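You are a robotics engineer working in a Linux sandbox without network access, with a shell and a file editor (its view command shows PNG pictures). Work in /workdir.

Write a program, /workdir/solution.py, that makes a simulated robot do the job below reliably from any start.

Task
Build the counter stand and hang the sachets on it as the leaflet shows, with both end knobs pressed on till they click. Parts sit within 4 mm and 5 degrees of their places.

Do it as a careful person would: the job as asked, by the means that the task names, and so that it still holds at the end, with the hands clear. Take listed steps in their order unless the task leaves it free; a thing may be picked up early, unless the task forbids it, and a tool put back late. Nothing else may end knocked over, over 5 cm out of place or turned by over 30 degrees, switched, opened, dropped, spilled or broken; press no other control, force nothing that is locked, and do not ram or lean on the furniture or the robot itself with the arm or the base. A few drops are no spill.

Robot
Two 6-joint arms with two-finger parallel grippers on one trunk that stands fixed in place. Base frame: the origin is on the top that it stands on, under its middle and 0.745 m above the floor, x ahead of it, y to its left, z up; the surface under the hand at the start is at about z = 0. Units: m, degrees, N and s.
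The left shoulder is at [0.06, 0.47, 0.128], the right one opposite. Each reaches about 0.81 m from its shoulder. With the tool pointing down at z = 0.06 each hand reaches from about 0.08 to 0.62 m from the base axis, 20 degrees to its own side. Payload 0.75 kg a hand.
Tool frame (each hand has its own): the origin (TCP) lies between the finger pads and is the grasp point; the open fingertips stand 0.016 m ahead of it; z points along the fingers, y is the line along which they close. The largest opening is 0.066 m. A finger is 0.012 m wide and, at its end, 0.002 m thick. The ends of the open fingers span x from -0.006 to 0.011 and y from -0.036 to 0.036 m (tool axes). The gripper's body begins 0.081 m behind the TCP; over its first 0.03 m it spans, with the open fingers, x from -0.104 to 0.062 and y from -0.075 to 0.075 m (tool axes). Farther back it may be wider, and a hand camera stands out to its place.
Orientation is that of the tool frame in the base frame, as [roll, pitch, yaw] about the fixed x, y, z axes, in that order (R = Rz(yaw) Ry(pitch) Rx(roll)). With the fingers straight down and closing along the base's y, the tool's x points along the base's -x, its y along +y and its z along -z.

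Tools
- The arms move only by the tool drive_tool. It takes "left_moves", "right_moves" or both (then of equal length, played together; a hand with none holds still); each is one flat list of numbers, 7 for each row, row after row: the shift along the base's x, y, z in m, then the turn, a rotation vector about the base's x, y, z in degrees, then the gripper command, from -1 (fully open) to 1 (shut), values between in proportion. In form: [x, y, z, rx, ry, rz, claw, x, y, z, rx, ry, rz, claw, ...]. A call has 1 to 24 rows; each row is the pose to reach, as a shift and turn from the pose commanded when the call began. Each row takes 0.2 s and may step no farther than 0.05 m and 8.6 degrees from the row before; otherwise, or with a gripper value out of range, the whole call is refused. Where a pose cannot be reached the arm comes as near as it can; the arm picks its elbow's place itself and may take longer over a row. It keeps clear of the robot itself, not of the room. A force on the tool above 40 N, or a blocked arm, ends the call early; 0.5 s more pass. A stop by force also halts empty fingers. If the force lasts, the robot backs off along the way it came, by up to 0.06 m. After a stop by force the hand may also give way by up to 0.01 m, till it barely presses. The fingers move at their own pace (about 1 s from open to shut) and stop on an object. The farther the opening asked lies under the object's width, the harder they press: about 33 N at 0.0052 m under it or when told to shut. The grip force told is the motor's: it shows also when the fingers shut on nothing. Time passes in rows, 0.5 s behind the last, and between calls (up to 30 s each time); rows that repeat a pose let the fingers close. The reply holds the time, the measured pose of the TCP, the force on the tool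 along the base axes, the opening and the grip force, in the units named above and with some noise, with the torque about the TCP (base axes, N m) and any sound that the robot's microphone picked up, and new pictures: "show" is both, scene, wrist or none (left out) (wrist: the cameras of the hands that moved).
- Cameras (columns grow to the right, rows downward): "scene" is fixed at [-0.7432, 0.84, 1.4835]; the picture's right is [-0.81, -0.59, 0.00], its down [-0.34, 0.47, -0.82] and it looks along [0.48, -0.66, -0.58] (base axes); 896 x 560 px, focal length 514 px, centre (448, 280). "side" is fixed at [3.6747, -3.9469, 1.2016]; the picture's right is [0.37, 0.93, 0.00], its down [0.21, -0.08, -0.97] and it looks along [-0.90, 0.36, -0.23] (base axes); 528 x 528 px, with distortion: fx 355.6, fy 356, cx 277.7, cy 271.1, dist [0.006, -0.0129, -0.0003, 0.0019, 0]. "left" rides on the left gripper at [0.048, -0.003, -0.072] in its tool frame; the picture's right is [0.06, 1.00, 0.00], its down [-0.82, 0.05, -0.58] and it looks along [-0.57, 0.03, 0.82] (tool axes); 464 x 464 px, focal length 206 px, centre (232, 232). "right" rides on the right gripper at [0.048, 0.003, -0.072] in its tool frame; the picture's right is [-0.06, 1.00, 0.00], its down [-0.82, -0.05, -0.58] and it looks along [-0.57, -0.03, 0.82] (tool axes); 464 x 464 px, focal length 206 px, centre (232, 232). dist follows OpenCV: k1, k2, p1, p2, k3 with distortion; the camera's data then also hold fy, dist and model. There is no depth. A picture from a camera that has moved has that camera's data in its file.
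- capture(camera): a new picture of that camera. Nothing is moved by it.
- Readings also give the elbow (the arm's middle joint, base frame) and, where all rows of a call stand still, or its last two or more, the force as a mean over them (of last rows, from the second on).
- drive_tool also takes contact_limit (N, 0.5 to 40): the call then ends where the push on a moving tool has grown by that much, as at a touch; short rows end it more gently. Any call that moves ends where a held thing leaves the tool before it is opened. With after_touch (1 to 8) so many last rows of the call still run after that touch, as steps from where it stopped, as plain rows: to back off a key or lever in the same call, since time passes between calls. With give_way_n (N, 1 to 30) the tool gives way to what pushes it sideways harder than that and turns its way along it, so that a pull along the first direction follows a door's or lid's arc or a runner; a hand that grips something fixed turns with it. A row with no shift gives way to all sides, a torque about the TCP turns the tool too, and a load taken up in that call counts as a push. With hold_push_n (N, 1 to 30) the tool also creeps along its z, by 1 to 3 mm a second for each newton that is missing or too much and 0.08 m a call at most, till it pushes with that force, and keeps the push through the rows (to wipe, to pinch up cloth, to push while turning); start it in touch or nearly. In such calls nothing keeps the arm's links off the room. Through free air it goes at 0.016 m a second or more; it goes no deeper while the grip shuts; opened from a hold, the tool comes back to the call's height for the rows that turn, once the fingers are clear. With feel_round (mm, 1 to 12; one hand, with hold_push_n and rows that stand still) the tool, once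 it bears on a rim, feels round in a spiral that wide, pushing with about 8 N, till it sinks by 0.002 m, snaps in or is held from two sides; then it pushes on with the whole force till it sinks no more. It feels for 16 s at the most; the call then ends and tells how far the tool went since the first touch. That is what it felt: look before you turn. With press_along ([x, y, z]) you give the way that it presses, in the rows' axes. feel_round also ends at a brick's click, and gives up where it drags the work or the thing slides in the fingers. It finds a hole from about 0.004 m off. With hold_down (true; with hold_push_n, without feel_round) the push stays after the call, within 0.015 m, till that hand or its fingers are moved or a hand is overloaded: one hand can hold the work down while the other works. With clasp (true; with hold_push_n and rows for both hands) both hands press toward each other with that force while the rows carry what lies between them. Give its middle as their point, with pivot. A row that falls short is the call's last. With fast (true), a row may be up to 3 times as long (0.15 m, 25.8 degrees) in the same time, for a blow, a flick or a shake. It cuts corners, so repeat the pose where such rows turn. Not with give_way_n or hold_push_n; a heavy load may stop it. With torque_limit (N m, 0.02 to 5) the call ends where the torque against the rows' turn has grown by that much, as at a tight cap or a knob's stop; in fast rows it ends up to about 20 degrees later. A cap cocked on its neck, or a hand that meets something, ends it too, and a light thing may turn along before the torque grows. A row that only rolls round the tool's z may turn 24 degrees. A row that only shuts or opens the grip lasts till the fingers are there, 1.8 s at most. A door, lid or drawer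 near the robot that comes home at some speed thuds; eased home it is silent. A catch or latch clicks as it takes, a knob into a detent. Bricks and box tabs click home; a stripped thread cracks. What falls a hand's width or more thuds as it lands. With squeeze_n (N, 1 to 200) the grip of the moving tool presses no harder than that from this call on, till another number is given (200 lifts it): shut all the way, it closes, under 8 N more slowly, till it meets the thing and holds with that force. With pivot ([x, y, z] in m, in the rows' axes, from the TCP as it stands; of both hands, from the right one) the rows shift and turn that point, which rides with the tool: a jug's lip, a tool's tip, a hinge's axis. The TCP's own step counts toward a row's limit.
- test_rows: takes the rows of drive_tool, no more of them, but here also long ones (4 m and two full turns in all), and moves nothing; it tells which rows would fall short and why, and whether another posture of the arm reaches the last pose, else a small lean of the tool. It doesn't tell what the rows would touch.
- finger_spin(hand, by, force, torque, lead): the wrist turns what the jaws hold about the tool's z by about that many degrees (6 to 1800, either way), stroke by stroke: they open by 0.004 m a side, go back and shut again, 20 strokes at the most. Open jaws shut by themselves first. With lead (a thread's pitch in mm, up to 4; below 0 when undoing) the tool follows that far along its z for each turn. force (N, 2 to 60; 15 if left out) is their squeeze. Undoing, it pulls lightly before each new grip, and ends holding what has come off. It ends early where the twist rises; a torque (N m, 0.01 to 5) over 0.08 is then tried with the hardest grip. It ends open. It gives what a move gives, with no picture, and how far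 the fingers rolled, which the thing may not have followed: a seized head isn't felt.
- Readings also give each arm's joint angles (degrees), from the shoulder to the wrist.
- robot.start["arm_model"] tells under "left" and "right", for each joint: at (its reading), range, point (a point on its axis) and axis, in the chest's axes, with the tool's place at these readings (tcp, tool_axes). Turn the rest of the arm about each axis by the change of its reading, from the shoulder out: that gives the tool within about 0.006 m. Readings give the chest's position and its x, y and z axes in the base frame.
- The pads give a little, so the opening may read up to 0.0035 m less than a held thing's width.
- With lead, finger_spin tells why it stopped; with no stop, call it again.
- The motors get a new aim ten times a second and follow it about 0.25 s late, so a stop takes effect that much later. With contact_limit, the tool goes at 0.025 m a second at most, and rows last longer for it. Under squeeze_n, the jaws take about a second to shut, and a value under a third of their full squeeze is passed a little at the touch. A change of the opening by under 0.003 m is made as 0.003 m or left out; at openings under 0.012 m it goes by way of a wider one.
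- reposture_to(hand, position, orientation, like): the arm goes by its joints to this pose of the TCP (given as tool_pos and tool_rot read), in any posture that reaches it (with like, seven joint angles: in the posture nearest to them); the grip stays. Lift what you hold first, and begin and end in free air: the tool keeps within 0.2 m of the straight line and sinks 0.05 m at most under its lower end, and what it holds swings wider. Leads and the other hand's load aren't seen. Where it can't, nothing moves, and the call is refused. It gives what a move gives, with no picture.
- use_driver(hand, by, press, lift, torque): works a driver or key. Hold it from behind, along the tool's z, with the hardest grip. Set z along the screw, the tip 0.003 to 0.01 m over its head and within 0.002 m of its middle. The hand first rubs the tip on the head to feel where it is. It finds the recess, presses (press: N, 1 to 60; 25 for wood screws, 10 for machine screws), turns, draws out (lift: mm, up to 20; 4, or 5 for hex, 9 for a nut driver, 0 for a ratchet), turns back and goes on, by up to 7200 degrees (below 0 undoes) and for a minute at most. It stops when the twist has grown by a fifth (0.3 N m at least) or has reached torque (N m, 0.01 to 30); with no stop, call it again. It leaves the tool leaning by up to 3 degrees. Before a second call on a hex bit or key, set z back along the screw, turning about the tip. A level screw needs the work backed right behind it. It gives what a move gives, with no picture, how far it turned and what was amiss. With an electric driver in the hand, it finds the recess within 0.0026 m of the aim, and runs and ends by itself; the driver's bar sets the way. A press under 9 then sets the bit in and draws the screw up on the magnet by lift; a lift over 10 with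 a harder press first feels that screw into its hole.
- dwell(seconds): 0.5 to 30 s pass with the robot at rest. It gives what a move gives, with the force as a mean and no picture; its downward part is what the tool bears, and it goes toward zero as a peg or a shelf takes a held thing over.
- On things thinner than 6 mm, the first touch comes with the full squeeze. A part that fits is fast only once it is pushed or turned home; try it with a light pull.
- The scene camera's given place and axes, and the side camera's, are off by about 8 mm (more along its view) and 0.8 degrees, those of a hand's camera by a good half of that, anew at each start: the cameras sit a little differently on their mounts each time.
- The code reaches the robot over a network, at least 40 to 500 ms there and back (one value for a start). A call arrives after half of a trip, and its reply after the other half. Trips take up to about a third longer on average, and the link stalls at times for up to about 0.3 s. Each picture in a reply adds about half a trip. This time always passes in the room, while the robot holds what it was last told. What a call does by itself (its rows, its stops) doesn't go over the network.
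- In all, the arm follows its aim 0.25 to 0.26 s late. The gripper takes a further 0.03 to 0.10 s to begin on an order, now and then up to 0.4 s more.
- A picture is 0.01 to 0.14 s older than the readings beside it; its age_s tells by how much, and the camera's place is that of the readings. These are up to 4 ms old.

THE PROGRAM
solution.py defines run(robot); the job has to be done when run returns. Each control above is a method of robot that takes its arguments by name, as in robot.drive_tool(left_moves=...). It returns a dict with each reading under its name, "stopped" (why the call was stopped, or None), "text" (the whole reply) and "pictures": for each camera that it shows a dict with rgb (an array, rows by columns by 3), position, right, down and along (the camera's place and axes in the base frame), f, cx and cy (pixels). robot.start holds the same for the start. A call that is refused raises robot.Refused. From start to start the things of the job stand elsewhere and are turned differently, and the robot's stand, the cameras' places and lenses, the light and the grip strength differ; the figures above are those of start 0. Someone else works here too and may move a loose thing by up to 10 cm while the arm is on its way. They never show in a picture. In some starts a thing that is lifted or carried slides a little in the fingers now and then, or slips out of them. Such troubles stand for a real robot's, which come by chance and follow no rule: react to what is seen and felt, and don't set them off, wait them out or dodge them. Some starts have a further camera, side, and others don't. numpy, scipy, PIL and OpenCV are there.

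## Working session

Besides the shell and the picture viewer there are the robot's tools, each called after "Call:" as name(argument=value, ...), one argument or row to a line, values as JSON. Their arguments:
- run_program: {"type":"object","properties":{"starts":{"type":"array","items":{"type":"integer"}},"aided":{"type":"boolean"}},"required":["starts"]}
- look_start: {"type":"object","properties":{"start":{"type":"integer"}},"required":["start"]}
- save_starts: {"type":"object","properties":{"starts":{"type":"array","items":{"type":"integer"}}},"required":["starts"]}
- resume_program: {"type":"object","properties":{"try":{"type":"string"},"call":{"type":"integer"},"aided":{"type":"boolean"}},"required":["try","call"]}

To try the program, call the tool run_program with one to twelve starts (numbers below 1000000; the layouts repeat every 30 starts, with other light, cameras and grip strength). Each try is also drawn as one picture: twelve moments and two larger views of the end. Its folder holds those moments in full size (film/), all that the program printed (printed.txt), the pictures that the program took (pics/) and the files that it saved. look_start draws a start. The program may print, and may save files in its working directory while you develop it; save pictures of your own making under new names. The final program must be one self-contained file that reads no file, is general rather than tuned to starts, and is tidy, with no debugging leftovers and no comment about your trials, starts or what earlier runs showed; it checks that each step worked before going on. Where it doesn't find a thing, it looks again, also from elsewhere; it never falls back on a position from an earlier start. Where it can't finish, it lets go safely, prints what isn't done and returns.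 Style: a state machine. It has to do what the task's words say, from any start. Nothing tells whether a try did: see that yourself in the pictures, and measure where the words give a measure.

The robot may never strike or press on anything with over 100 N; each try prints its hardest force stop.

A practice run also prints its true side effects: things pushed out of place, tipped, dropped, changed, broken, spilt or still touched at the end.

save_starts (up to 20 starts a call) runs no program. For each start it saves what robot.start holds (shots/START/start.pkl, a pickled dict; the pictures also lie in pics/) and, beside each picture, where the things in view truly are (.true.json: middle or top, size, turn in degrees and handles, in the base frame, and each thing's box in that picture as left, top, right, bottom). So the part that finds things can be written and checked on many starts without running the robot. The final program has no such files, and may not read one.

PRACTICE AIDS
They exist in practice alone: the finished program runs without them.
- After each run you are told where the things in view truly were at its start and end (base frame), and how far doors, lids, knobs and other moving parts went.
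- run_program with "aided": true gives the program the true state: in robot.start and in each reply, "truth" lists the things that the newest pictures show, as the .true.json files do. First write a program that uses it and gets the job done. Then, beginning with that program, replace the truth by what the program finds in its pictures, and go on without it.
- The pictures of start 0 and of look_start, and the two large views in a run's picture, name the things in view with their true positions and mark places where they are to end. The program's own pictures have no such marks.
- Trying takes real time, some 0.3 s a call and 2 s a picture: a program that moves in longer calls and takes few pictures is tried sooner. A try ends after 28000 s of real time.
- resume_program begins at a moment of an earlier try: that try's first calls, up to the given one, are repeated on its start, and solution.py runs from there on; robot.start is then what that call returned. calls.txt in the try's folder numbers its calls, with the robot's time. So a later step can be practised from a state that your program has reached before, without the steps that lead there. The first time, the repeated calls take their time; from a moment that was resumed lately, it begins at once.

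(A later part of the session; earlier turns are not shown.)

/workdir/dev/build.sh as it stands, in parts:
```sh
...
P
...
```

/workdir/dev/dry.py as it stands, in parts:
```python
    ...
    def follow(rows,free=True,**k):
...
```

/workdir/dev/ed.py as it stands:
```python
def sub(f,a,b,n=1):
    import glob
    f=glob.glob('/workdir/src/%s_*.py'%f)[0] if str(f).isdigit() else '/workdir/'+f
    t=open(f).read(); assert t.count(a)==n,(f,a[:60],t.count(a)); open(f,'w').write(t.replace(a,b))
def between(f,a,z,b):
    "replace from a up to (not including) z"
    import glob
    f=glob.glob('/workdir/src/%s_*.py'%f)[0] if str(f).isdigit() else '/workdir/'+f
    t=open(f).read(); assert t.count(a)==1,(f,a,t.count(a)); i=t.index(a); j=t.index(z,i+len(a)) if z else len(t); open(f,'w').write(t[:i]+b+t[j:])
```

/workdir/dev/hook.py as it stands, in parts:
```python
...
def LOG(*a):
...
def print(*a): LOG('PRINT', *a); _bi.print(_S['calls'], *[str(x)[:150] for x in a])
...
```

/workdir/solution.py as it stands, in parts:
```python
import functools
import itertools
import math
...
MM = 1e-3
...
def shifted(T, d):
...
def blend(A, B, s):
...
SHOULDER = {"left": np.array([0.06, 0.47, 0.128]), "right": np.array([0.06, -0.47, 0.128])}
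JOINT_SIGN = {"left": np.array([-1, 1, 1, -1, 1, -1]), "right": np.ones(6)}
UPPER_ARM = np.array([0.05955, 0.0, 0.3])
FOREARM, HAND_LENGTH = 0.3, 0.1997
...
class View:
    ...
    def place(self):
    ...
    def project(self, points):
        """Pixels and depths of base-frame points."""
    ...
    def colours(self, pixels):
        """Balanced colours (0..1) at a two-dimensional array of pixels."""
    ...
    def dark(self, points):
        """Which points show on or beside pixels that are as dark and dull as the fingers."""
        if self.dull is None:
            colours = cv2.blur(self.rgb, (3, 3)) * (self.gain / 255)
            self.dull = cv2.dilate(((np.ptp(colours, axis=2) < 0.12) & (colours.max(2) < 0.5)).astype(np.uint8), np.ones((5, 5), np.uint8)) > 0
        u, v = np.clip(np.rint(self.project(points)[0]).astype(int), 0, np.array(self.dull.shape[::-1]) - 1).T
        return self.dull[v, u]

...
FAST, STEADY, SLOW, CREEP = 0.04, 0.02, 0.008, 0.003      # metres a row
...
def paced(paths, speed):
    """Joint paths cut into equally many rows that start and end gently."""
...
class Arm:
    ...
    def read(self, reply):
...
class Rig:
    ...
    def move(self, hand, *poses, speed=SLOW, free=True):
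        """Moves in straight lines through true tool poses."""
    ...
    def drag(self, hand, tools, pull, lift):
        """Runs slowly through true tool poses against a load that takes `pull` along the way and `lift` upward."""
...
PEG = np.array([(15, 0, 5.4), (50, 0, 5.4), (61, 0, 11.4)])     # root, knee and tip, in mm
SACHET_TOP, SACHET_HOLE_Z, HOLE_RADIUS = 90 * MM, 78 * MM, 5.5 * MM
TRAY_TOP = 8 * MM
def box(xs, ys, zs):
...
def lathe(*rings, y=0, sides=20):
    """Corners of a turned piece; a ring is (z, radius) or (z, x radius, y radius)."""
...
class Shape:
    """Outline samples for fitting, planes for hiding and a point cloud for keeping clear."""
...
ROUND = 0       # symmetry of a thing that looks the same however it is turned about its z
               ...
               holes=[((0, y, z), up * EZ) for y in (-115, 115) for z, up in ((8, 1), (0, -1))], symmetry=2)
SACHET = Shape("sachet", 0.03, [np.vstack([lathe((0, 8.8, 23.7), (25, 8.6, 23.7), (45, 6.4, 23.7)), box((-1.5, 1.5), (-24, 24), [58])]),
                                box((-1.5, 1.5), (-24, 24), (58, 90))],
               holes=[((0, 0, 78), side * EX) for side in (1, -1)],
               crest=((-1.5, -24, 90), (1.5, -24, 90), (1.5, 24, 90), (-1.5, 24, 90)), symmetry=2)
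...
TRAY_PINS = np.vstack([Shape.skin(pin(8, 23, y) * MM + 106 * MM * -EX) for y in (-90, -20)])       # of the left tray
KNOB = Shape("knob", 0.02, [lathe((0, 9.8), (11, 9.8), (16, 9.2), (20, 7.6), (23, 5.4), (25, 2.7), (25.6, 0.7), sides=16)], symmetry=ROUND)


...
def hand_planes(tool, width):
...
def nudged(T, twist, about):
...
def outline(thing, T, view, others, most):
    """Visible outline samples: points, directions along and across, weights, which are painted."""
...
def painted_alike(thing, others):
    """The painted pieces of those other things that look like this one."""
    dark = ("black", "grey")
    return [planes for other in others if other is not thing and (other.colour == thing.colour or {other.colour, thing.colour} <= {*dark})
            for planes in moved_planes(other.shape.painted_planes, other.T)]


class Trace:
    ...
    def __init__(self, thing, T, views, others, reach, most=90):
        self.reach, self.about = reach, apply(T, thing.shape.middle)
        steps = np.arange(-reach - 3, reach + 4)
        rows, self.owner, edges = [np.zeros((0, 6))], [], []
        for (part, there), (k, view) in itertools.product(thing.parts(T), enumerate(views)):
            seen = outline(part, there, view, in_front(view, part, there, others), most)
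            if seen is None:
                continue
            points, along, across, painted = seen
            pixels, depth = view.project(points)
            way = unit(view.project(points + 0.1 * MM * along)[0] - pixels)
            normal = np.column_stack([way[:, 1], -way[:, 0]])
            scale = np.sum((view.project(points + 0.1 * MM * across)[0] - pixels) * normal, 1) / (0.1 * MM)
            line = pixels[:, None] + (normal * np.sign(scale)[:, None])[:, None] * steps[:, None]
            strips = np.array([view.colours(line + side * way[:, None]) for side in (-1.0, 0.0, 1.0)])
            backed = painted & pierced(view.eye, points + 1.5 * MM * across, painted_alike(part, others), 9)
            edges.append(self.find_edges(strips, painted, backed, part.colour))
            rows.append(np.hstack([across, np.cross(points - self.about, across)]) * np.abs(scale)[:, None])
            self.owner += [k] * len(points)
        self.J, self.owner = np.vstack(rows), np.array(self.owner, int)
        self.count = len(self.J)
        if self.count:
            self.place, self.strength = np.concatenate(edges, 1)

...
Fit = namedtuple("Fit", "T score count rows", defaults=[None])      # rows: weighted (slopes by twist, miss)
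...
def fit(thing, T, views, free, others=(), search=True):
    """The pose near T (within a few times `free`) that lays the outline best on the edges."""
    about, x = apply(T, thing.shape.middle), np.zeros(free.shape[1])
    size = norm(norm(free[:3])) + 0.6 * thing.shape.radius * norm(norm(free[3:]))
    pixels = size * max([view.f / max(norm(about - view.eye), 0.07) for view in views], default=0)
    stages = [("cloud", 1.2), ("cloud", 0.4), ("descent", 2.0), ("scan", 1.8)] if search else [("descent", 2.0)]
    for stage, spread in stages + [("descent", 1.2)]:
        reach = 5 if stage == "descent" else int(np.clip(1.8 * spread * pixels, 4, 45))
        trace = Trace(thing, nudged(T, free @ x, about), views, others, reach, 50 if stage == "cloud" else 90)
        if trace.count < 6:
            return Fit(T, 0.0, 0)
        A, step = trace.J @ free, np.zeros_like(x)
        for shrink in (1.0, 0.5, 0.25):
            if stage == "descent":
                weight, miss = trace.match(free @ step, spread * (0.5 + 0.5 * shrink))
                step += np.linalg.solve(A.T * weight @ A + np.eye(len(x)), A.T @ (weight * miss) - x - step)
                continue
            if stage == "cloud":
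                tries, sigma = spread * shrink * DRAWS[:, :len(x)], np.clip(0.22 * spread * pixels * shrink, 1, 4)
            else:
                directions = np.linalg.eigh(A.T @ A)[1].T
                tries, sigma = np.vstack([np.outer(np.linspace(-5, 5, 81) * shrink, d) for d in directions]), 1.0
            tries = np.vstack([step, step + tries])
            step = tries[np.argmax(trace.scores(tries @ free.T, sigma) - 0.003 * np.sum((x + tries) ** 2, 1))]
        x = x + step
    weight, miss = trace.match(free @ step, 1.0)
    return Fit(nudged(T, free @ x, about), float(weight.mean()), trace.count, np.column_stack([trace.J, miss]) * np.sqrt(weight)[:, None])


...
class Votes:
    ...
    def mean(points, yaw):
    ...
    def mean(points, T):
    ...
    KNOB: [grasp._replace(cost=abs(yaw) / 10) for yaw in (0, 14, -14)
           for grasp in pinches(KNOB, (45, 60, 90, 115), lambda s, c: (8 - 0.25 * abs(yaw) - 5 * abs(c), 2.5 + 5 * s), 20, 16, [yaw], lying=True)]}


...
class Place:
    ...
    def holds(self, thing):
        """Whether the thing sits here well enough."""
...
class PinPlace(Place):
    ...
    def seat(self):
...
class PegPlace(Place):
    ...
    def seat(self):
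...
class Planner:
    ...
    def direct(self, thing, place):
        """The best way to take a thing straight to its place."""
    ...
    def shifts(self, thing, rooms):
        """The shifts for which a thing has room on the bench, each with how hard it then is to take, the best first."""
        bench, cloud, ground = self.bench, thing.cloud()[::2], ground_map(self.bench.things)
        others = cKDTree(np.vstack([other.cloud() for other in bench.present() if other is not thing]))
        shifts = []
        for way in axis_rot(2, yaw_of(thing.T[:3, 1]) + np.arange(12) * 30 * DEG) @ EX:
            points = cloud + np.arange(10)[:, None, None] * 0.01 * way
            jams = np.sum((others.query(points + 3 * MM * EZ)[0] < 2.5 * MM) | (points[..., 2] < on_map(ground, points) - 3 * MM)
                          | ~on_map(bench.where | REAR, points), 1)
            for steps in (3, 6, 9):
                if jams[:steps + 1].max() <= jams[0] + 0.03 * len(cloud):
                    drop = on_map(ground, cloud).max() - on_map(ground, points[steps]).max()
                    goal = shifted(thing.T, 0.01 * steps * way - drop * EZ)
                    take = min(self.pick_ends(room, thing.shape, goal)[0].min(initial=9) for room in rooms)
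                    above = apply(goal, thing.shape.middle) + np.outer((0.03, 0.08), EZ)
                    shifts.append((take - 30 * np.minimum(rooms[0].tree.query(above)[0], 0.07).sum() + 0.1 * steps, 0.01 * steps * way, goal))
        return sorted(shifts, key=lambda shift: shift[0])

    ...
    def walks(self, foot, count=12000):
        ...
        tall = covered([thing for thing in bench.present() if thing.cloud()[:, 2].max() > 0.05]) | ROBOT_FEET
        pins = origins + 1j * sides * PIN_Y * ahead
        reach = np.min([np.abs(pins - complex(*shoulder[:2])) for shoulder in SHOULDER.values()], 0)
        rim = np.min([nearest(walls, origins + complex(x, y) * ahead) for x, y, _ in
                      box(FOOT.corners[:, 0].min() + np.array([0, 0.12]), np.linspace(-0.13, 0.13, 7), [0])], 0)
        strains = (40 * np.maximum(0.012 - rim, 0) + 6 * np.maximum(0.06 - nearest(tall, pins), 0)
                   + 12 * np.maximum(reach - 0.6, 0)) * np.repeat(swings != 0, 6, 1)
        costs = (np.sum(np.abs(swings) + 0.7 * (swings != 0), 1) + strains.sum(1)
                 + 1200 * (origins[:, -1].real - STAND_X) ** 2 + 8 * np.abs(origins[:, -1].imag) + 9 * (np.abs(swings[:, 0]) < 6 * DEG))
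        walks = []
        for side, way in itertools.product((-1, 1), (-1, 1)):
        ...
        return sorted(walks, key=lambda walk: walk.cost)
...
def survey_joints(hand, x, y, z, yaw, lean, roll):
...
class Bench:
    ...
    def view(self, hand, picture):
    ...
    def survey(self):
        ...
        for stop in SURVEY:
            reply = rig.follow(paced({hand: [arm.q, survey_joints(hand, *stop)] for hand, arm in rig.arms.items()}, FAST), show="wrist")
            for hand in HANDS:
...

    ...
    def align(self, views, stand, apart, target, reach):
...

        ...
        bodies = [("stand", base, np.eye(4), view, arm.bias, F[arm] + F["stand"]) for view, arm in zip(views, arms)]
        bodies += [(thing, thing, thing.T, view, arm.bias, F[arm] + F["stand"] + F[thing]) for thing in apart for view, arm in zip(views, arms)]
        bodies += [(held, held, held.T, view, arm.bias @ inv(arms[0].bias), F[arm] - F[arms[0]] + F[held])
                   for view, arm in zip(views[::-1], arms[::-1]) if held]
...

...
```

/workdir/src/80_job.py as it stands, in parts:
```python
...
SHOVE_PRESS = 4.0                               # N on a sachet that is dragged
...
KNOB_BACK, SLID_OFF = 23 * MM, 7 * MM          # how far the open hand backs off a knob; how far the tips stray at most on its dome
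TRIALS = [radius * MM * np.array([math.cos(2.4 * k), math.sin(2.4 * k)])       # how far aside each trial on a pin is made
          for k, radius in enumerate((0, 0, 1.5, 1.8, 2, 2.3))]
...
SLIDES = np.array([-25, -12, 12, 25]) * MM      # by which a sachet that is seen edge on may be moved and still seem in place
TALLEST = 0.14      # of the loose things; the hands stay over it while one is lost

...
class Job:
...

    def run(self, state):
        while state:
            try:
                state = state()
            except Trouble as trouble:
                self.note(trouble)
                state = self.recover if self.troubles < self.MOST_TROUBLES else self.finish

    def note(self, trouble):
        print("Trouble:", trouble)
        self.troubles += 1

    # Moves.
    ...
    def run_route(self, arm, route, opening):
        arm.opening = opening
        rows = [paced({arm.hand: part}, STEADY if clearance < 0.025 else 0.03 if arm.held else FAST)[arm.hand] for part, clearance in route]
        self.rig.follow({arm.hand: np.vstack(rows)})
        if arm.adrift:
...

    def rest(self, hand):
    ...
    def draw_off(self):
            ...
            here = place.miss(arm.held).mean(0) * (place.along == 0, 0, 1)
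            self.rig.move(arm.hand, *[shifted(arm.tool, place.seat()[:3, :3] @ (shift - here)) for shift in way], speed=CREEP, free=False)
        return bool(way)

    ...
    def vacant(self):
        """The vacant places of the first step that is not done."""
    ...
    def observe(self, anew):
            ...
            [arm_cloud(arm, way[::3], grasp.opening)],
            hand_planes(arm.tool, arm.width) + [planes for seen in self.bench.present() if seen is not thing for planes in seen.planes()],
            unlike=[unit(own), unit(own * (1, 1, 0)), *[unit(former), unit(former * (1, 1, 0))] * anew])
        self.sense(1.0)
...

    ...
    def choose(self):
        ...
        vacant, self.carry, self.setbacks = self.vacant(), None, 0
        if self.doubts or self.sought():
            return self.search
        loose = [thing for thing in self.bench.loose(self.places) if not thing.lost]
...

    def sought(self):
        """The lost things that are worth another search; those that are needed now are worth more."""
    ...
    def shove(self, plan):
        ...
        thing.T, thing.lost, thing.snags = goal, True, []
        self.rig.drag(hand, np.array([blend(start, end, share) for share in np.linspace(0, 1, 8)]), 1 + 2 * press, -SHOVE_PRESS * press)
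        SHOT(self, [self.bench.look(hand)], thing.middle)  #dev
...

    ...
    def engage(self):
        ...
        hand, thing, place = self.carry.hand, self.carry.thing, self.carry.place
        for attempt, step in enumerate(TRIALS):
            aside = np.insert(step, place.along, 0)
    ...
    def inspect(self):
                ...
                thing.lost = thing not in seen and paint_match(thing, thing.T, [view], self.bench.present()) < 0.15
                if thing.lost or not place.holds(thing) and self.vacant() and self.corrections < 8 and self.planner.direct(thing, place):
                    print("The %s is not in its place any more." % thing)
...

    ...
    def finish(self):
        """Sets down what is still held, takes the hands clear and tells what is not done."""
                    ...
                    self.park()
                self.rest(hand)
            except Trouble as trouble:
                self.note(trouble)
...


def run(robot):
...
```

```bash
cd /workdir; python - <<'P'
exec(open('dev/ed.py').read())
sub(10,'''JOINT_SIGN = {"left": np.array([-1, 1, 1, -1, 1, -1]), "right": np.ones(6)}\n''','')
sub(10,'import functools\n','''"""Builds the counter stand and hangs the sachets on it as the leaflet shows.

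The hands' cameras survey the bench; the same pictures calibrate the arms.  Every part is then found and
followed by fitting its outline.  One hand carries a part while the other watches it go onto its pins or
its peg.  The state machine (class Job, at the end) checks each step, and after a trouble it looks again
and goes on from what it sees.
"""
import functools
''')
sub(40,'SACHET_TOP, SACHET_HOLE_Z, HOLE_RADIUS = 90 * MM, 78 * MM, 5.5 * MM','SACHET_HOLE_Z, HOLE_RADIUS = 78 * MM, 5.5 * MM')
sub(50,'pixels, depth = view.project(points)\n            way','pixels = view.project(points)[0]\n            way')
sub(20,'''            self.dull = cv2.dilate(((np.ptp(colours, axis=2) < 0.12) & (colours.max(2) < 0.5)).astype(np.uint8), np.ones((5, 5), np.uint8)) > 0''',
'''            dull = (np.ptp(colours, axis=2) < 0.12) & (colours.max(2) < 0.5)
            self.dull = cv2.dilate(dull.astype(np.uint8), np.ones((5, 5), np.uint8)) > 0''')
sub(40,'''SACHET = Shape("sachet", 0.03, [np.vstack([lathe((0, 8.8, 23.7), (25, 8.6, 23.7), (45, 6.4, 23.7)), box((-1.5, 1.5), (-24, 24), [58])]),
                                box((-1.5, 1.5), (-24, 24), (58, 90))],''','''SACHET = Shape("sachet", 0.03,
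               [np.vstack([lathe((0, 8.8, 23.7), (25, 8.6, 23.7), (45, 6.4, 23.7)), box((-1.5, 1.5), (-24, 24), [58])]),
                box((-1.5, 1.5), (-24, 24), (58, 90))],''')
sub(40,'''(25.6, 0.7), sides=16)], symmetry=ROUND)''','''(25.6, 0.7), sides=16)],
             symmetry=ROUND)''')
sub(50,'''    return [planes for other in others if other is not thing and (other.colour == thing.colour or {other.colour, thing.colour} <= {*dark})
''','''    return [planes for other in others
            if other is not thing and (other.colour == thing.colour or {other.colour, thing.colour} <= {*dark})
''')
sub(50,'''    return Fit(nudged(T, free @ x, about), float(weight.mean()), trace.count, np.column_stack([trace.J, miss]) * np.sqrt(weight)[:, None])''',
'''    return Fit(nudged(T, free @ x, about), float(weight.mean()), trace.count,
               np.column_stack([trace.J, miss]) * np.sqrt(weight)[:, None])''')
sub(62,'''2.5 + 5 * s), 20, 16, [yaw], lying=True)]}''','''2.5 + 5 * s),
                                20, 16, [yaw], lying=True)]}''')
sub(65,'''                    shifts.append((take - 30 * np.minimum(rooms[0].tree.query(above)[0], 0.07).sum() + 0.1 * steps, 0.01 * steps * way, goal))''',
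'''                    headroom = np.minimum(rooms[0].tree.query(above)[0], 0.07).sum()
                    shifts.append((take - 30 * headroom + 0.1 * steps, 0.01 * steps * way, goal))''')
sub(65,'''8 * np.abs(origins[:, -1].imag) + 9 * (np.abs''','''8 * np.abs(origins[:, -1].imag)
                 + 9 * (np.abs''')
sub(70,'''            reply = rig.follow(paced({hand: [arm.q, survey_joints(hand, *stop)] for hand, arm in rig.arms.items()}, FAST), show="wrist")''',
'''            paths = {hand: [arm.q, survey_joints(hand, *stop)] for hand, arm in rig.arms.items()}
            reply = rig.follow(paced(paths, FAST), show="wrist")''')
sub(70,'''F[arm] + F["stand"] + F[thing]) for thing in apart''','''F[arm] + F["stand"] + F[thing])
                   for thing in apart''')
sub(80,'''else FAST)[arm.hand] for part, clearance in route]''','''else FAST)[arm.hand]
                for part, clearance in route]''')
sub(80,'''            self.rig.move(arm.hand, *[shifted(arm.tool, place.seat()[:3, :3] @ (shift - here)) for shift in way], speed=CREEP, free=False)''',
'''            poses = [shifted(arm.tool, place.seat()[:3, :3] @ (shift - here)) for shift in way]
            self.rig.move(arm.hand, *poses, speed=CREEP, free=False)''')
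sub(80,'''            hand_planes(arm.tool, arm.width) + [planes for seen''','''            hand_planes(arm.tool, arm.width)
            + [planes for seen''')
sub(80,'''        self.rig.drag(hand, np.array([blend(start, end, share) for share in np.linspace(0, 1, 8)]), 1 + 2 * press, -SHOVE_PRESS * press)''',
'''        tools = np.array([blend(start, end, share) for share in np.linspace(0, 1, 8)])
        self.rig.drag(hand, tools, 1 + 2 * press, -SHOVE_PRESS * press)''')
sub(80,'''                if thing.lost or not place.holds(thing) and self.vacant() and self.corrections < 8 and self.planner.direct(thing, place):''',
'''                correctable = self.vacant() and self.corrections < 8
                if thing.lost or not place.holds(thing) and correctable and self.planner.direct(thing, place):''')
between(80,'    def run(self, state):','    def note(','''    def run(self, state):
        while state != self.finish:
            try:
                state = state()
            except SETBACKS as trouble:
                self.note(trouble)
                state = self.recover if self.troubles < self.MOST_TROUBLES else self.finish
        self.finish()

''')
sub(80,'''                self.rest(hand)
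            except Trouble as trouble:''','''                self.rest(hand)
            except SETBACKS as trouble:''')
sub(80,'''TALLEST = 0.14 ''','''SETBACKS = (Trouble, ValueError)       # the latter from a fit or a plan that has nothing to go on
TALLEST = 0.14 ''')
sub(80,'''        if self.doubts or self.sought():
            return self.search''','''        if not self.bench.things:
            return self.survey
        if self.doubts or self.sought():
            return self.search''')
sub(80,'TRIALS = [','PROBES = [')
sub(80,'how far aside each trial on a pin is made','how far aside a pin is felt for')
sub(80,'enumerate(TRIALS)','enumerate(PROBES)')
sub(80,'''        print("Trouble:", trouble)
''','''        print("Trouble:", trouble)
        if not isinstance(trouble, Trouble): LOG("CRASH", _tb.format_exc())  #dev
''')
P
grep -n "SETBACKS\|setbacks" src/80_job.py | head -3; sed -i 's/SETBACKS/MISHAPS/g' src/80_job.py
sh dev/build.sh; head -12 solution.py; python dev/dry.py 9
```

```text
13:SETBACKS = (Trouble, ValueError)       # the latter from a fit or a plan that has nothing to go on
46:        self.troubles = self.setbacks = self.swings = self.corrections = self.presses = 0
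52:            except SETBACKS as trouble:
2971 solution.py
"""Builds the counter stand and hangs the sachets on it as the leaflet shows.

The hands' cameras survey the bench; the same pictures calibrate the arms.  Every part is then found and
followed by fitting its outline.  One hand carries a part while the other watches it go onto its pins or
its peg.  The state machine (class Job, at the end) checks each step, and after a trouble it looks again
and goes on from what it sees.
"""
import functools
import itertools
import math
from collections import namedtuple

9 n22 407s cpu33 slider(7.2 378,-140,-69) Lp>(12,18):0.0 slider(5.0 284,-25,0) Lk>(12,-14):3.4 Rk>(12,8):2.8
```

Call:
run_program(
  starts=[71,72,73,74,75,76,77,78,79,80],
)

```text
start 71: the program ran to its end; ended at 1586 s after 933 calls; force stops 0; side effects: none; picture: runs/034_start71/film.png
truly, at the start (base frame, m): stand foot middle [0.338, -0.089, 0.016], turned 162.0 degrees; post middle [0.209, -0.011, 0.015], turned -24.0 degrees; post middle [0.243, -0.175, 0.017], turned 170.0 degrees; peg rail middle [0.421, 0.2, 0.015], turned -90.0 degrees; hazelnut sachet middle [0.247, 0.123, 0.053], turned -127.0 degrees; pistachio sachet middle [0.347, -0.48, 0.053], turned 76.0 degrees; chickpea sachet middle [0.281, 0.335, 0.053], turned -108.0 degrees; raisin sachet middle [0.266, -0.507, 0.053], turned 126.0 degrees; post middle [0.261, 0.18, 0.076], turned -90.0 degrees; post middle [0.154, -0.345, 0.015], turned 79.0 degrees; peg rail middle [0.42, -0.41, 0.015], turned -90.0 degrees; raisin sachet middle [0.331, 0.236, 0.053], turned -90.0 degrees; chickpea sachet middle [0.162, -0.266, 0.009], turned -98.0 degrees; pistachio sachet middle [0.331, -0.302, 0.053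], turned -90.0 degrees; hazelnut sachet middle [0.331, 0.092, 0.053], turned -90.0 degrees; header sign middle [0.488, -0.41, 0.039], turned -90.0 degrees
truly, at the end (base frame, m): stand foot middle [0.25, -0.089, 0.016], turned -93.0 degrees; post middle [0.29, 0.023, 0.082], turned 24.0 degrees; post middle [0.279, -0.206, 0.082], turned -135.0 degrees; peg rail middle [0.262, -0.09, 0.243], turned -93.0 degrees; hazelnut sachet middle [0.259, 0.003, 0.09], turned -93.0 degrees; pistachio sachet middle [0.253, -0.121, 0.207], turned 85.0 degrees; chickpea sachet middle [0.255, -0.059, 0.207], turned -91.0 degrees; raisin sachet middle [0.249, -0.183, 0.09], turned -93.0 degrees; post middle [0.29, 0.023, 0.199], turned -86.0 degrees; post middle [0.279, -0.206, 0.199], turned 24.0 degrees; peg rail middle [0.262, -0.09, 0.126], turned -93.0 degrees; raisin sachet middle [0.258, 0.003, 0.207], turned -93.0 degrees; chickpea sachet middle [0.252, -0.121, 0.09], turned 87.0 degrees; pistachio sachet middle [0.254, -0.059, 0.09], turned -93.0 degrees; hazelnut sachet middle [0.249, -0.183, 0.207], turned -94.0 degrees; header sign middle [0.285, -0.091, 0.279], turned -93.0 degrees
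Trouble: the move was stopped: stopped in row 7 (left hand): the held thing left the tool; the commanded pose is now the measured one
Trouble: the move was stopped: stopped in row 7 (right hand): the held thing left the tool; the commanded pose is now the measured one
The green sachet is not in its place any more.
Trouble: the move was stopped: stopped in row 1 (right hand): the held thing left the tool; the commanded pose is now the measured one
The stand is built.

start 72: the program ran to its end; ended at 1405 s after 884 calls; force stops 0; side effects: none; picture: runs/034_start72/film.png
truly, at the start (base frame, m): stand foot middle [0.27, -0.079, 0.016], turned 23.0 degrees; post middle [0.185, 0.13, 0.076], turned -162.0 degrees; post middle [0.183, -0.229, 0.076], turned 29.0 degrees; peg rail middle [0.375, 0.232, 0.015], turned -95.0 degrees; hazelnut sachet middle [0.281, 0.214, 0.053], turned -90.0 degrees; pistachio sachet middle [0.281, -0.324, 0.053], turned -90.0 degrees; chickpea sachet middle [0.252, 0.376, 0.053], turned -147.0 degrees; raisin sachet middle [0.281, -0.468, 0.053], turned -90.0 degrees; post middle [0.236, 0.017, 0.017], turned 176.0 degrees; post middle [0.111, -0.348, 0.015], turned 81.0 degrees; peg rail middle [0.37, -0.36, 0.015], turned -90.0 degrees; raisin sachet middle [0.281, 0.286, 0.053], turned -90.0 degrees; chickpea sachet middle [0.204, -0.485, 0.053], turned 49.0 degrees; pistachio sachet middle [0.183, -0.285, 0.053], turned -1.0 degrees; hazelnut sachet middle [0.281, 0.142, 0.053], turned -90.0 degrees; header sign middle [0.438, -0.36, 0.039], turned -90.0 degrees
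truly, at the end (base frame, m): stand foot middle [0.252, -0.082, 0.016], turned -89.0 degrees; post middle [0.286, 0.033, 0.082], turned 41.0 degrees; post middle [0.288, -0.196, 0.082], turned 19.0 degrees; peg rail middle [0.264, -0.081, 0.126], turned -89.0 degrees; hazelnut sachet middle [0.256, -0.174, 0.207], turned -90.0 degrees; pistachio sachet middle [0.257, -0.112, 0.207], turned 90.0 degrees; chickpea sachet middle [0.255, -0.05, 0.207], turned 90.0 degrees; raisin sachet middle [0.257, -0.175, 0.09], turned -89.0 degrees; post middle [0.286, 0.033, 0.199], turned 76.0 degrees; post middle [0.288, -0.196, 0.199], turned -131.0 degrees; peg rail middle [0.264, -0.081, 0.243], turned -90.0 degrees; raisin sachet middle [0.253, 0.012, 0.207], turned -89.0 degrees; chickpea sachet middle [0.255, -0.113, 0.09], turned 91.0 degrees; pistachio sachet middle [0.256, -0.051, 0.09], turned 91.0 degrees; hazelnut sachet middle [0.255, 0.011, 0.09], turned -89.0 degrees; header sign middle [0.287, -0.082, 0.279], turned -90.0 degrees
Trouble: the right hand does not get to the grey foot
Trouble: the move was stopped: stopped in row 6 (left hand): the held thing left the tool; the commanded pose is now the measured one
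Trouble: the move was stopped: stopped in row 10 (left hand): the held thing left the tool; the commanded pose is now the measured one
Trouble: the right hand does not get to the chrome post
The blue sachet is not in its place any more.
The orange sachet is not in its place any more.
The stand is built.

start 73: the program ran to its end; ended at 1248 s after 766 calls; force stops 0; side effects: none; picture: runs/034_start73/film.png
truly, at the start (base frame, m): stand foot middle [0.388, -0.01, 0.016], turned -85.0 degrees; post middle [0.28, 0.163, 0.076], turned 133.0 degrees; post middle [0.336, -0.298, 0.076], turned -7.0 degrees; peg rail middle [0.412, 0.299, 0.015], turned -90.0 degrees; hazelnut sachet middle [0.322, 0.263, 0.053], turned -90.0 degrees; pistachio sachet middle [0.289, -0.096, 0.009], turned -14.0 degrees; chickpea sachet middle [0.151, 0.22, 0.009], turned -67.0 degrees; raisin sachet middle [0.331, -0.416, 0.053], turned -92.0 degrees; post middle [0.252, 0.279, 0.076], turned -90.0 degrees; post middle [0.239, -0.236, 0.076], turned 88.0 degrees; peg rail middle [0.423, -0.311, 0.015], turned -92.0 degrees; raisin sachet middle [0.322, 0.335, 0.053], turned -90.0 degrees; chickpea sachet middle [0.259, -0.424, 0.053], turned -134.0 degrees; pistachio sachet middle [0.337, -0.2, 0.053], turned -92.0 degrees; hazelnut sachet middle [0.276, 0.108, 0.013], turned 55.0 degrees; header sign middle [0.491, -0.313, 0.039], turned -92.0 degrees
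truly, at the end (base frame, m): stand foot middle [0.274, -0.009, 0.016], turned -89.0 degrees; post middle [0.308, 0.106, 0.082], turned 129.0 degrees; post middle [0.311, -0.124, 0.082], turned 24.0 degrees; peg rail middle [0.287, -0.009, 0.126], turned -89.0 degrees; hazelnut sachet middle [0.277, 0.084, 0.09], turned -89.0 degrees; pistachio sachet middle [0.279, -0.04, 0.207], turned -89.0 degrees; chickpea sachet middle [0.277, 0.022, 0.207], turned 91.0 degrees; raisin sachet middle [0.279, -0.102, 0.09], turned -89.0 degrees; post middle [0.309, 0.106, 0.199], turned -103.0 degrees; post middle [0.311, -0.124, 0.199], turned 86.0 degrees; peg rail middle [0.287, -0.009, 0.243], turned -89.0 degrees; raisin sachet middle [0.277, 0.084, 0.207], turned -89.0 degrees; chickpea sachet middle [0.279, -0.04, 0.09], turned -90.0 degrees; pistachio sachet middle [0.278, 0.022, 0.09], turned -89.0 degrees; hazelnut sachet middle [0.28, -0.102, 0.207], turned -91.0 degrees; header sign middle [0.31, -0.009, 0.279], turned -89.0 degrees
The stand is built.

start 74: the program ran to its end; ended at 1201 s after 734 calls; force stops 0; side effects: none; picture: runs/034_start74/film.png
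truly, at the start (base frame, m): stand foot middle [0.343, -0.077, 0.016], turned -169.0 degrees; post middle [0.246, 0.077, 0.076], turned 39.0 degrees; post middle [0.244, -0.283, 0.076], turned 171.0 degrees; peg rail middle [0.422, 0.211, 0.015], turned 96.0 degrees; hazelnut sachet middle [0.158, 0.141, 0.009], turned -79.0 degrees; pistachio sachet middle [0.222, -0.523, 0.053], turned 135.0 degrees; chickpea sachet middle [0.331, 0.308, 0.053], turned -90.0 degrees; raisin sachet middle [0.316, -0.513, 0.053], turned -93.0 degrees; post middle [0.288, 0.146, 0.076], turned 27.0 degrees; post middle [0.268, -0.364, 0.076], turned -32.0 degrees; peg rail middle [0.411, -0.41, 0.015], turned -93.0 degrees; raisin sachet middle [0.331, 0.236, 0.053], turned -90.0 degrees; chickpea sachet middle [0.32, -0.441, 0.053], turned -93.0 degrees; pistachio sachet middle [0.328, -0.297, 0.053], turned -93.0 degrees; hazelnut sachet middle [0.331, 0.092, 0.053], turned -90.0 degrees; header sign middle [0.478, -0.414, 0.039], turned -93.0 degrees
truly, at the end (base frame, m): stand foot middle [0.28, -0.1, 0.016], turned -80.0 degrees; post middle [0.294, 0.02, 0.082], turned 53.0 degrees; post middle [0.334, -0.207, 0.082], turned 169.0 degrees; peg rail middle [0.292, -0.098, 0.243], turned -80.0 degrees; hazelnut sachet middle [0.3, -0.191, 0.207], turned -80.0 degrees; pistachio sachet middle [0.289, -0.13, 0.207], turned -80.0 degrees; chickpea sachet middle [0.277, -0.069, 0.207], turned -79.0 degrees; raisin sachet middle [0.299, -0.19, 0.09], turned 99.0 degrees; post middle [0.294, 0.02, 0.199], turned 23.0 degrees; post middle [0.334, -0.207, 0.199], turned -16.0 degrees; peg rail middle [0.291, -0.097, 0.126], turned -80.0 degrees; raisin sachet middle [0.266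, -0.008, 0.207], turned -80.0 degrees; chickpea sachet middle [0.288, -0.129, 0.09], turned -80.0 degrees; pistachio sachet middle [0.278, -0.068, 0.09], turned -81.0 degrees; hazelnut sachet middle [0.266, -0.007, 0.09], turned -81.0 degrees; header sign middle [0.315, -0.093, 0.279], turned -80.0 degrees
Trouble: the fingers cover the hole of the green sachet
The stand is built.

start 75: the program ran to its end; ended at 1696 s after 889 calls; force stops 0; side effects: none; picture: runs/034_start75/film.png
truly, at the start (base frame, m): stand foot middle [0.329, -0.091, 0.016], turned 173.0 degrees; post middle [0.262, 0.13, 0.076], turned 81.0 degrees; post middle [0.243, -0.341, 0.076], turned 19.0 degrees; peg rail middle [0.421, 0.2, 0.015], turned -90.0 degrees; hazelnut sachet middle [0.298, -0.001, 0.013], turned -127.0 degrees; pistachio sachet middle [0.251, -0.483, 0.053], turned -152.0 degrees; chickpea sachet middle [0.213, 0.4, 0.009], turned 36.0 degrees; raisin sachet middle [0.259, -0.546, 0.053], turned -13.0 degrees; post middle [0.261, 0.18, 0.076], turned -90.0 degrees; post middle [0.266, -0.422, 0.076], turned -79.0 degrees; peg rail middle [0.42, -0.41, 0.015], turned -90.0 degrees; raisin sachet middle [0.331, 0.25, 0.053], turned -87.0 degrees; chickpea sachet middle [0.343, -0.35, 0.053], turned 10.0 degrees; pistachio sachet middle [0.159, -0.274, 0.009], turned -100.0 degrees; hazelnut sachet middle [0.331, 0.092, 0.053], turned -90.0 degrees; header sign middle [0.488, -0.41, 0.039], turned -90.0 degrees
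truly, at the end (base frame, m): stand foot middle [0.23, -0.086, 0.016], turned -93.0 degrees; post middle [0.272, 0.027, 0.082], turned 86.0 degrees; post middle [0.259, -0.203, 0.082], turned 37.0 degrees; peg rail middle [0.242, -0.086, 0.243], turned -93.0 degrees; hazelnut sachet middle [0.238, 0.007, 0.09], turned 85.0 degrees; pistachio sachet middle [0.232, -0.117, 0.207], turned -93.0 degrees; chickpea sachet middle [0.236, -0.055, 0.207], turned 88.0 degrees; raisin sachet middle [0.229, -0.179, 0.09], turned 86.0 degrees; post middle [0.272, 0.027, 0.199], turned -103.0 degrees; post middle [0.259, -0.202, 0.199], turned -36.0 degrees; peg rail middle [0.242, -0.087, 0.126], turned -93.0 degrees; raisin sachet middle [0.241, 0.007, 0.207], turned 85.0 degrees; chickpea sachet middle [0.233, -0.117, 0.09], turned 87.0 degrees; pistachio sachet middle [0.235, -0.055, 0.09], turned 88.0 degrees; hazelnut sachet middle [0.23, -0.179, 0.207], turned -96.0 degrees; header sign middle [0.265, -0.088, 0.279], turned -93.0 degrees
The blue sachet is not in its place any more.
Trouble: the move was stopped: stopped in row 9 (left hand): the held thing left the tool; the commanded pose is now the measured one
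Trouble: the purple sachet is not where it was
The orange sachet is not in its place any more.
Trouble: the gold knob is not where it was
The stand is built.

start 76: the program ran to its end; ended at 2224 s after 1158 calls; force stops 0; side effects: none; picture: runs/034_start76/film.png
truly, at the start (base frame, m): stand foot middle [0.361, -0.107, 0.016], turned -157.0 degrees; post middle [0.148, 0.124, 0.015], turned 92.0 degrees; post middle [0.19, -0.189, 0.015], turned -151.0 degrees; peg rail middle [0.421, 0.2, 0.015], turned -90.0 degrees; hazelnut sachet middle [0.183, 0.365, 0.009], turned -124.0 degrees; pistachio sachet middle [0.284, -0.489, 0.053], turned -9.0 degrees; chickpea sachet middle [0.331, 0.308, 0.053], turned -90.0 degrees; raisin sachet middle [0.331, -0.518, 0.053], turned -90.0 degrees; post middle [0.278, 0.058, 0.076], turned -8.0 degrees; post middle [0.282, -0.427, 0.076], turned 179.0 degrees; peg rail middle [0.42, -0.41, 0.015], turned -90.0 degrees; raisin sachet middle [0.289, 0.172, 0.053], turned 163.0 degrees; chickpea sachet middle [0.18, -0.573, 0.009], turned -45.0 degrees; pistachio sachet middle [0.269, -0.338, 0.053], turned 21.0 degrees; hazelnut sachet middle [0.331, 0.092, 0.053], turned -90.0 degrees; header sign middle [0.488, -0.41, 0.039], turned -90.0 degrees
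truly, at the end (base frame, m): stand foot middle [0.262, -0.099, 0.016], turned -89.0 degrees; post middle [0.295, 0.017, 0.082], turned -124.0 degrees; post middle [0.3, -0.213, 0.082], turned -80.0 degrees; peg rail middle [0.274, -0.099, 0.126], turned -89.0 degrees; hazelnut sachet middle [0.269, -0.192, 0.207], turned 90.0 degrees; pistachio sachet middle [0.267, -0.13, 0.207], turned 91.0 degrees; chickpea sachet middle [0.267, -0.13, 0.09], turned -89.0 degrees; raisin sachet middle [0.269, -0.192, 0.09], turned 93.0 degrees; post middle [0.294, 0.017, 0.199], turned -5.0 degrees; post middle [0.3, -0.213, 0.199], turned -143.0 degrees; peg rail middle [0.274, -0.099, 0.243], turned -89.0 degrees; raisin sachet middle [0.263, -0.006, 0.207], turned 93.0 degrees; chickpea sachet middle [0.264, -0.068, 0.207], turned -89.0 degrees; pistachio sachet middle [0.265, -0.068, 0.09], turned 91.0 degrees; hazelnut sachet middle [0.264, -0.006, 0.09], turned -89.0 degrees; header sign middle [0.297, -0.098, 0.279], turned 92.0 degrees
Trouble: the move was stopped: stopped in row 6 (left hand): the held thing left the tool; the commanded pose is now the measured one
Trouble: the move was stopped: stopped in row 5 (right hand): the held thing left the tool; the commanded pose is now the measured one
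Trouble: the blue sachet is not where it was
Trouble: the blue sachet does not sit in its place
The purple sachet is not in its place any more.
The green sachet is not in its place any more.
Trouble: the move was stopped: stopped in row 6 (right hand): the held thing left the tool; the commanded pose is now the measured one
The stand is built.

start 77: the program ran to its end; ended at 1121 s after 763 calls; force stops 0; side effects: none; picture: runs/034_start77/film.png
truly, at the start (base frame, m): stand foot middle [0.387, -0.001, 0.016], turned -93.0 degrees; post middle [0.261, 0.21, 0.076], turned -90.0 degrees; post middle [0.261, -0.22, 0.076], turned -90.0 degrees; peg rail middle [0.42, 0.3, 0.015], turned -90.0 degrees; hazelnut sachet middle [0.253, 0.163, 0.053], turned 168.0 degrees; pistachio sachet middle [0.331, -0.274, 0.053], turned -90.0 degrees; chickpea sachet middle [0.314, 0.38, 0.053], turned 27.0 degrees; raisin sachet middle [0.242, -0.266, 0.053], turned 22.0 degrees; post middle [0.261, 0.28, 0.076], turned -90.0 degrees; post middle [0.171, -0.112, 0.015], turned -131.0 degrees; peg rail middle [0.42, -0.31, 0.015], turned -90.0 degrees; raisin sachet middle [0.342, 0.309, 0.053], turned -39.0 degrees; chickpea sachet middle [0.271, -0.414, 0.053], turned 174.0 degrees; pistachio sachet middle [0.31, -0.178, 0.053], turned -114.0 degrees; hazelnut sachet middle [0.349, 0.233, 0.053], turned -122.0 degrees; header sign middle [0.488, -0.31, 0.039], turned -90.0 degrees
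truly, at the end (base frame, m): stand foot middle [0.271, -0.007, 0.016], turned -96.0 degrees; post middle [0.317, 0.104, 0.082], turned -91.0 degrees; post middle [0.294, -0.125, 0.082], turned -74.0 degrees; peg rail middle [0.282, -0.008, 0.126], turned -96.0 degrees; hazelnut sachet middle [0.263, -0.1, 0.207], turned 84.0 degrees; pistachio sachet middle [0.271, -0.038, 0.207], turned -96.0 degrees; chickpea sachet middle [0.278, 0.024, 0.207], turned -96.0 degrees; raisin sachet middle [0.265, -0.1, 0.09], turned 83.0 degrees; post middle [0.317, 0.103, 0.199], turned -98.0 degrees; post middle [0.294, -0.125, 0.199], turned -17.0 degrees; peg rail middle [0.282, -0.008, 0.243], turned -96.0 degrees; raisin sachet middle [0.283, 0.085, 0.207], turned -95.0 degrees; chickpea sachet middle [0.27, -0.038, 0.09], turned -96.0 degrees; pistachio sachet middle [0.277, 0.024, 0.09], turned -96.0 degrees; hazelnut sachet middle [0.283, 0.085, 0.09], turned -96.0 degrees; header sign middle [0.305, -0.011, 0.279], turned -96.0 degrees
The stand is built.

start 78: the program ran to its end; ended at 1175 s after 739 calls; force stops 0; side effects: none; picture: runs/034_start78/film.png
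truly, at the start (base frame, m): stand foot middle [0.26, -0.079, 0.016], turned -153.0 degrees; post middle [0.104, 0.158, 0.015], turned 98.0 degrees; post middle [0.198, -0.253, 0.076], turned 28.0 degrees; peg rail middle [0.366, 0.191, 0.015], turned 95.0 degrees; hazelnut sachet middle [0.281, 0.214, 0.053], turned -90.0 degrees; pistachio sachet middle [0.281, -0.324, 0.053], turned -90.0 degrees; chickpea sachet middle [0.373, 0.383, 0.053], turned -35.0 degrees; raisin sachet middle [0.236, -0.488, 0.053], turned 45.0 degrees; post middle [0.211, 0.23, 0.076], turned -90.0 degrees; post middle [0.211, -0.34, 0.076], turned -90.0 degrees; peg rail middle [0.37, -0.36, 0.015], turned -90.0 degrees; raisin sachet middle [0.281, 0.286, 0.053], turned -90.0 degrees; chickpea sachet middle [0.281, -0.396, 0.053], turned -90.0 degrees; pistachio sachet middle [0.281, -0.252, 0.053], turned -90.0 degrees; hazelnut sachet middle [0.201, 0.112, 0.053], turned -8.0 degrees; header sign middle [0.438, -0.36, 0.039], turned -90.0 degrees
truly, at the end (base frame, m): stand foot middle [0.228, -0.037, 0.016], turned -93.0 degrees; post middle [0.268, 0.076, 0.082], turned -51.0 degrees; post middle [0.258, -0.153, 0.082], turned 30.0 degrees; peg rail middle [0.24, -0.038, 0.126], turned -92.0 degrees; hazelnut sachet middle [0.235, 0.056, 0.09], turned -92.0 degrees; pistachio sachet middle [0.231, -0.068, 0.207], turned -93.0 degrees; chickpea sachet middle [0.232, -0.006, 0.207], turned -92.0 degrees; raisin sachet middle [0.228, -0.13, 0.09], turned 88.0 degrees; post middle [0.268, 0.076, 0.199], turned -89.0 degrees; post middle [0.258, -0.153, 0.199], turned -76.0 degrees; peg rail middle [0.24, -0.037, 0.243], turned -92.0 degrees; raisin sachet middle [0.235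, 0.056, 0.207], turned -92.0 degrees; chickpea sachet middle [0.229, -0.068, 0.09], turned -92.0 degrees; pistachio sachet middle [0.232, -0.006, 0.09], turned -92.0 degrees; hazelnut sachet middle [0.227, -0.13, 0.207], turned -92.0 degrees; header sign middle [0.262, -0.039, 0.279], turned -92.0 degrees
Trouble: the move was stopped: stopped in row 9 (left hand): the held thing left the tool; the commanded pose is now the measured one
Trouble: the fingers did not close on the blue sachet
The stand is built.

start 79: the program ran to its end; ended at 1229 s after 789 calls; force stops 0; side effects: none; picture: runs/034_start79/film.png
truly, at the start (base frame, m): stand foot middle [0.353, -0.055, 0.016], turned -4.0 degrees; post middle [0.288, 0.2, 0.076], turned -84.0 degrees; post middle [0.149, -0.179, 0.015], turned -89.0 degrees; peg rail middle [0.421, 0.349, 0.015], turned 89.0 degrees; hazelnut sachet middle [0.21, 0.214, 0.049], turned 4.0 degrees; pistachio sachet middle [0.331, -0.274, 0.053], turned -90.0 degrees; chickpea sachet middle [0.311, 0.297, 0.053], turned -166.0 degrees; raisin sachet middle [0.275, -0.236, 0.053], turned 76.0 degrees; post middle [0.148, 0.271, 0.015], turned -86.0 degrees; post middle [0.242, -0.306, 0.076], turned 50.0 degrees; peg rail middle [0.42, -0.31, 0.015], turned -90.0 degrees; raisin sachet middle [0.33, 0.36, 0.053], turned 2.0 degrees; chickpea sachet middle [0.297, -0.379, 0.053], turned 76.0 degrees; pistachio sachet middle [0.331, -0.202, 0.053], turned -90.0 degrees; hazelnut sachet middle [0.258, 0.096, 0.009], turned -19.0 degrees; header sign middle [0.488, -0.31, 0.039], turned -90.0 degrees
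truly, at the end (base frame, m): stand foot middle [0.294, -0.029, 0.016], turned -107.0 degrees; post middle [0.362, 0.07, 0.082], turned -90.0 degrees; post middle [0.294, -0.149, 0.082], turned 122.0 degrees; peg rail middle [0.306, -0.033, 0.126], turned -107.0 degrees; hazelnut sachet middle [0.327, 0.058, 0.09], turned -107.0 degrees; pistachio sachet middle [0.289, -0.06, 0.207], turned -107.0 degrees; chickpea sachet middle [0.307, 0.0, 0.207], turned 73.0 degrees; raisin sachet middle [0.271, -0.119, 0.09], turned 73.0 degrees; post middle [0.362, 0.07, 0.199], turned 30.0 degrees; post middle [0.294, -0.149, 0.199], turned 65.0 degrees; peg rail middle [0.306, -0.033, 0.243], turned -107.0 degrees; raisin sachet middle [0.326, 0.059, 0.207], turned -108.0 degrees; chickpea sachet middle [0.288, -0.06, 0.09], turned 73.0 degrees; pistachio sachet middle [0.307, -0.001, 0.09], turned -107.0 degrees; hazelnut sachet middle [0.27, -0.119, 0.207], turned 73.0 degrees; header sign middle [0.328, -0.04, 0.279], turned -107.0 degrees
The stand is built.

start 80: the program ran to its end; ended at 1454 s after 890 calls; force stops 0; side effects: none; picture: runs/034_start80/film.png
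truly, at the start (base frame, m): stand foot middle [0.437, -0.124, 0.016], turned -177.0 degrees; post middle [0.311, 0.109, 0.076], turned -26.0 degrees; post middle [0.269, -0.311, 0.076], turned -100.0 degrees; peg rail middle [0.421, 0.25, 0.015], turned -90.0 degrees; hazelnut sachet middle [0.25, 0.384, 0.053], turned -74.0 degrees; pistachio sachet middle [0.27, -0.155, 0.009], turned -15.0 degrees; chickpea sachet middle [0.331, 0.358, 0.053], turned -90.0 degrees; raisin sachet middle [0.292, -0.477, 0.053], turned 18.0 degrees; post middle [0.256, 0.184, 0.076], turned -103.0 degrees; post middle [0.281, -0.4, 0.076], turned 179.0 degrees; peg rail middle [0.427, -0.362, 0.015], turned -91.0 degrees; raisin sachet middle [0.331, 0.286, 0.053], turned -90.0 degrees; chickpea sachet middle [0.337, -0.397, 0.053], turned -91.0 degrees; pistachio sachet middle [0.338, -0.221, 0.053], turned -3.0 degrees; hazelnut sachet middle [0.245, 0.113, 0.053], turned -175.0 degrees; header sign middle [0.494, -0.363, 0.039], turned -91.0 degrees
truly, at the end (base frame, m): stand foot middle [0.247, -0.062, 0.016], turned -89.0 degrees; post middle [0.279, 0.053, 0.082], turned -44.0 degrees; post middle [0.284, -0.177, 0.082], turned -89.0 degrees; peg rail middle [0.259, -0.062, 0.126], turned -89.0 degrees; hazelnut sachet middle [0.248, 0.031, 0.09], turned -87.0 degrees; pistachio sachet middle [0.249, -0.031, 0.09], turned -86.0 degrees; chickpea sachet middle [0.25, -0.032, 0.207], turned -85.0 degrees; raisin sachet middle [0.253, -0.155, 0.09], turned 92.0 degrees; post middle [0.279, 0.053, 0.199], turned -118.0 degrees; post middle [0.284, -0.177, 0.199], turned -150.0 degrees; peg rail middle [0.258, -0.062, 0.243], turned -89.0 degrees; raisin sachet middle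 [0.249, 0.03, 0.207], turned -88.0 degrees; chickpea sachet middle [0.251, -0.093, 0.09], turned -89.0 degrees; pistachio sachet middle [0.25, -0.094, 0.207], turned 91.0 degrees; hazelnut sachet middle [0.254, -0.156, 0.207], turned 91.0 degrees; header sign middle [0.282, -0.063, 0.279], turned -89.0 degrees
Trouble: the move was stopped: stopped in row 14 (right hand): the held thing left the tool; the commanded pose is now the measured one
Trouble: the move was stopped: stopped in row 5 (left hand): the held thing left the tool; the commanded pose is now the measured one
Trouble: the orange sachet is not seen on the stand
The stand is built.
```

```bash
cd /workdir; cp solution.py /tmp/solution_034.py; md5sum solution.py; ls runs/034_start71; ls runs/034_start71/film; tail -5 runs/034_start71/calls.txt | cut -c1-250; for s in 71 72 73 74 75 76 77 78 79 80; do echo $s $(grep -c -i "snap" runs/034_start$s/calls.txt); done
```

```text
f34e44402b51a0149931625874977642  solution.py
calls.txt
film
film.png
pics
printed.txt
solution.py
00_0s.png
01_41s.png
02_125s.png
03_178s.png
04_259s.png
05_362s.png
06_560s.png
07_782s.png
08_1014s.png
09_1194s.png
10_1397s.png
11_1586s.png
929 1577.0 s reposture_to
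930 1577.1 s capture
931 1577.5 s capture
932 1582.5 s drive_tool
933 1586.4 s drive_tool
71 0
72 0
73 0
74 0
75 0
76 0
77 0
78 0
79 0
80 0
```

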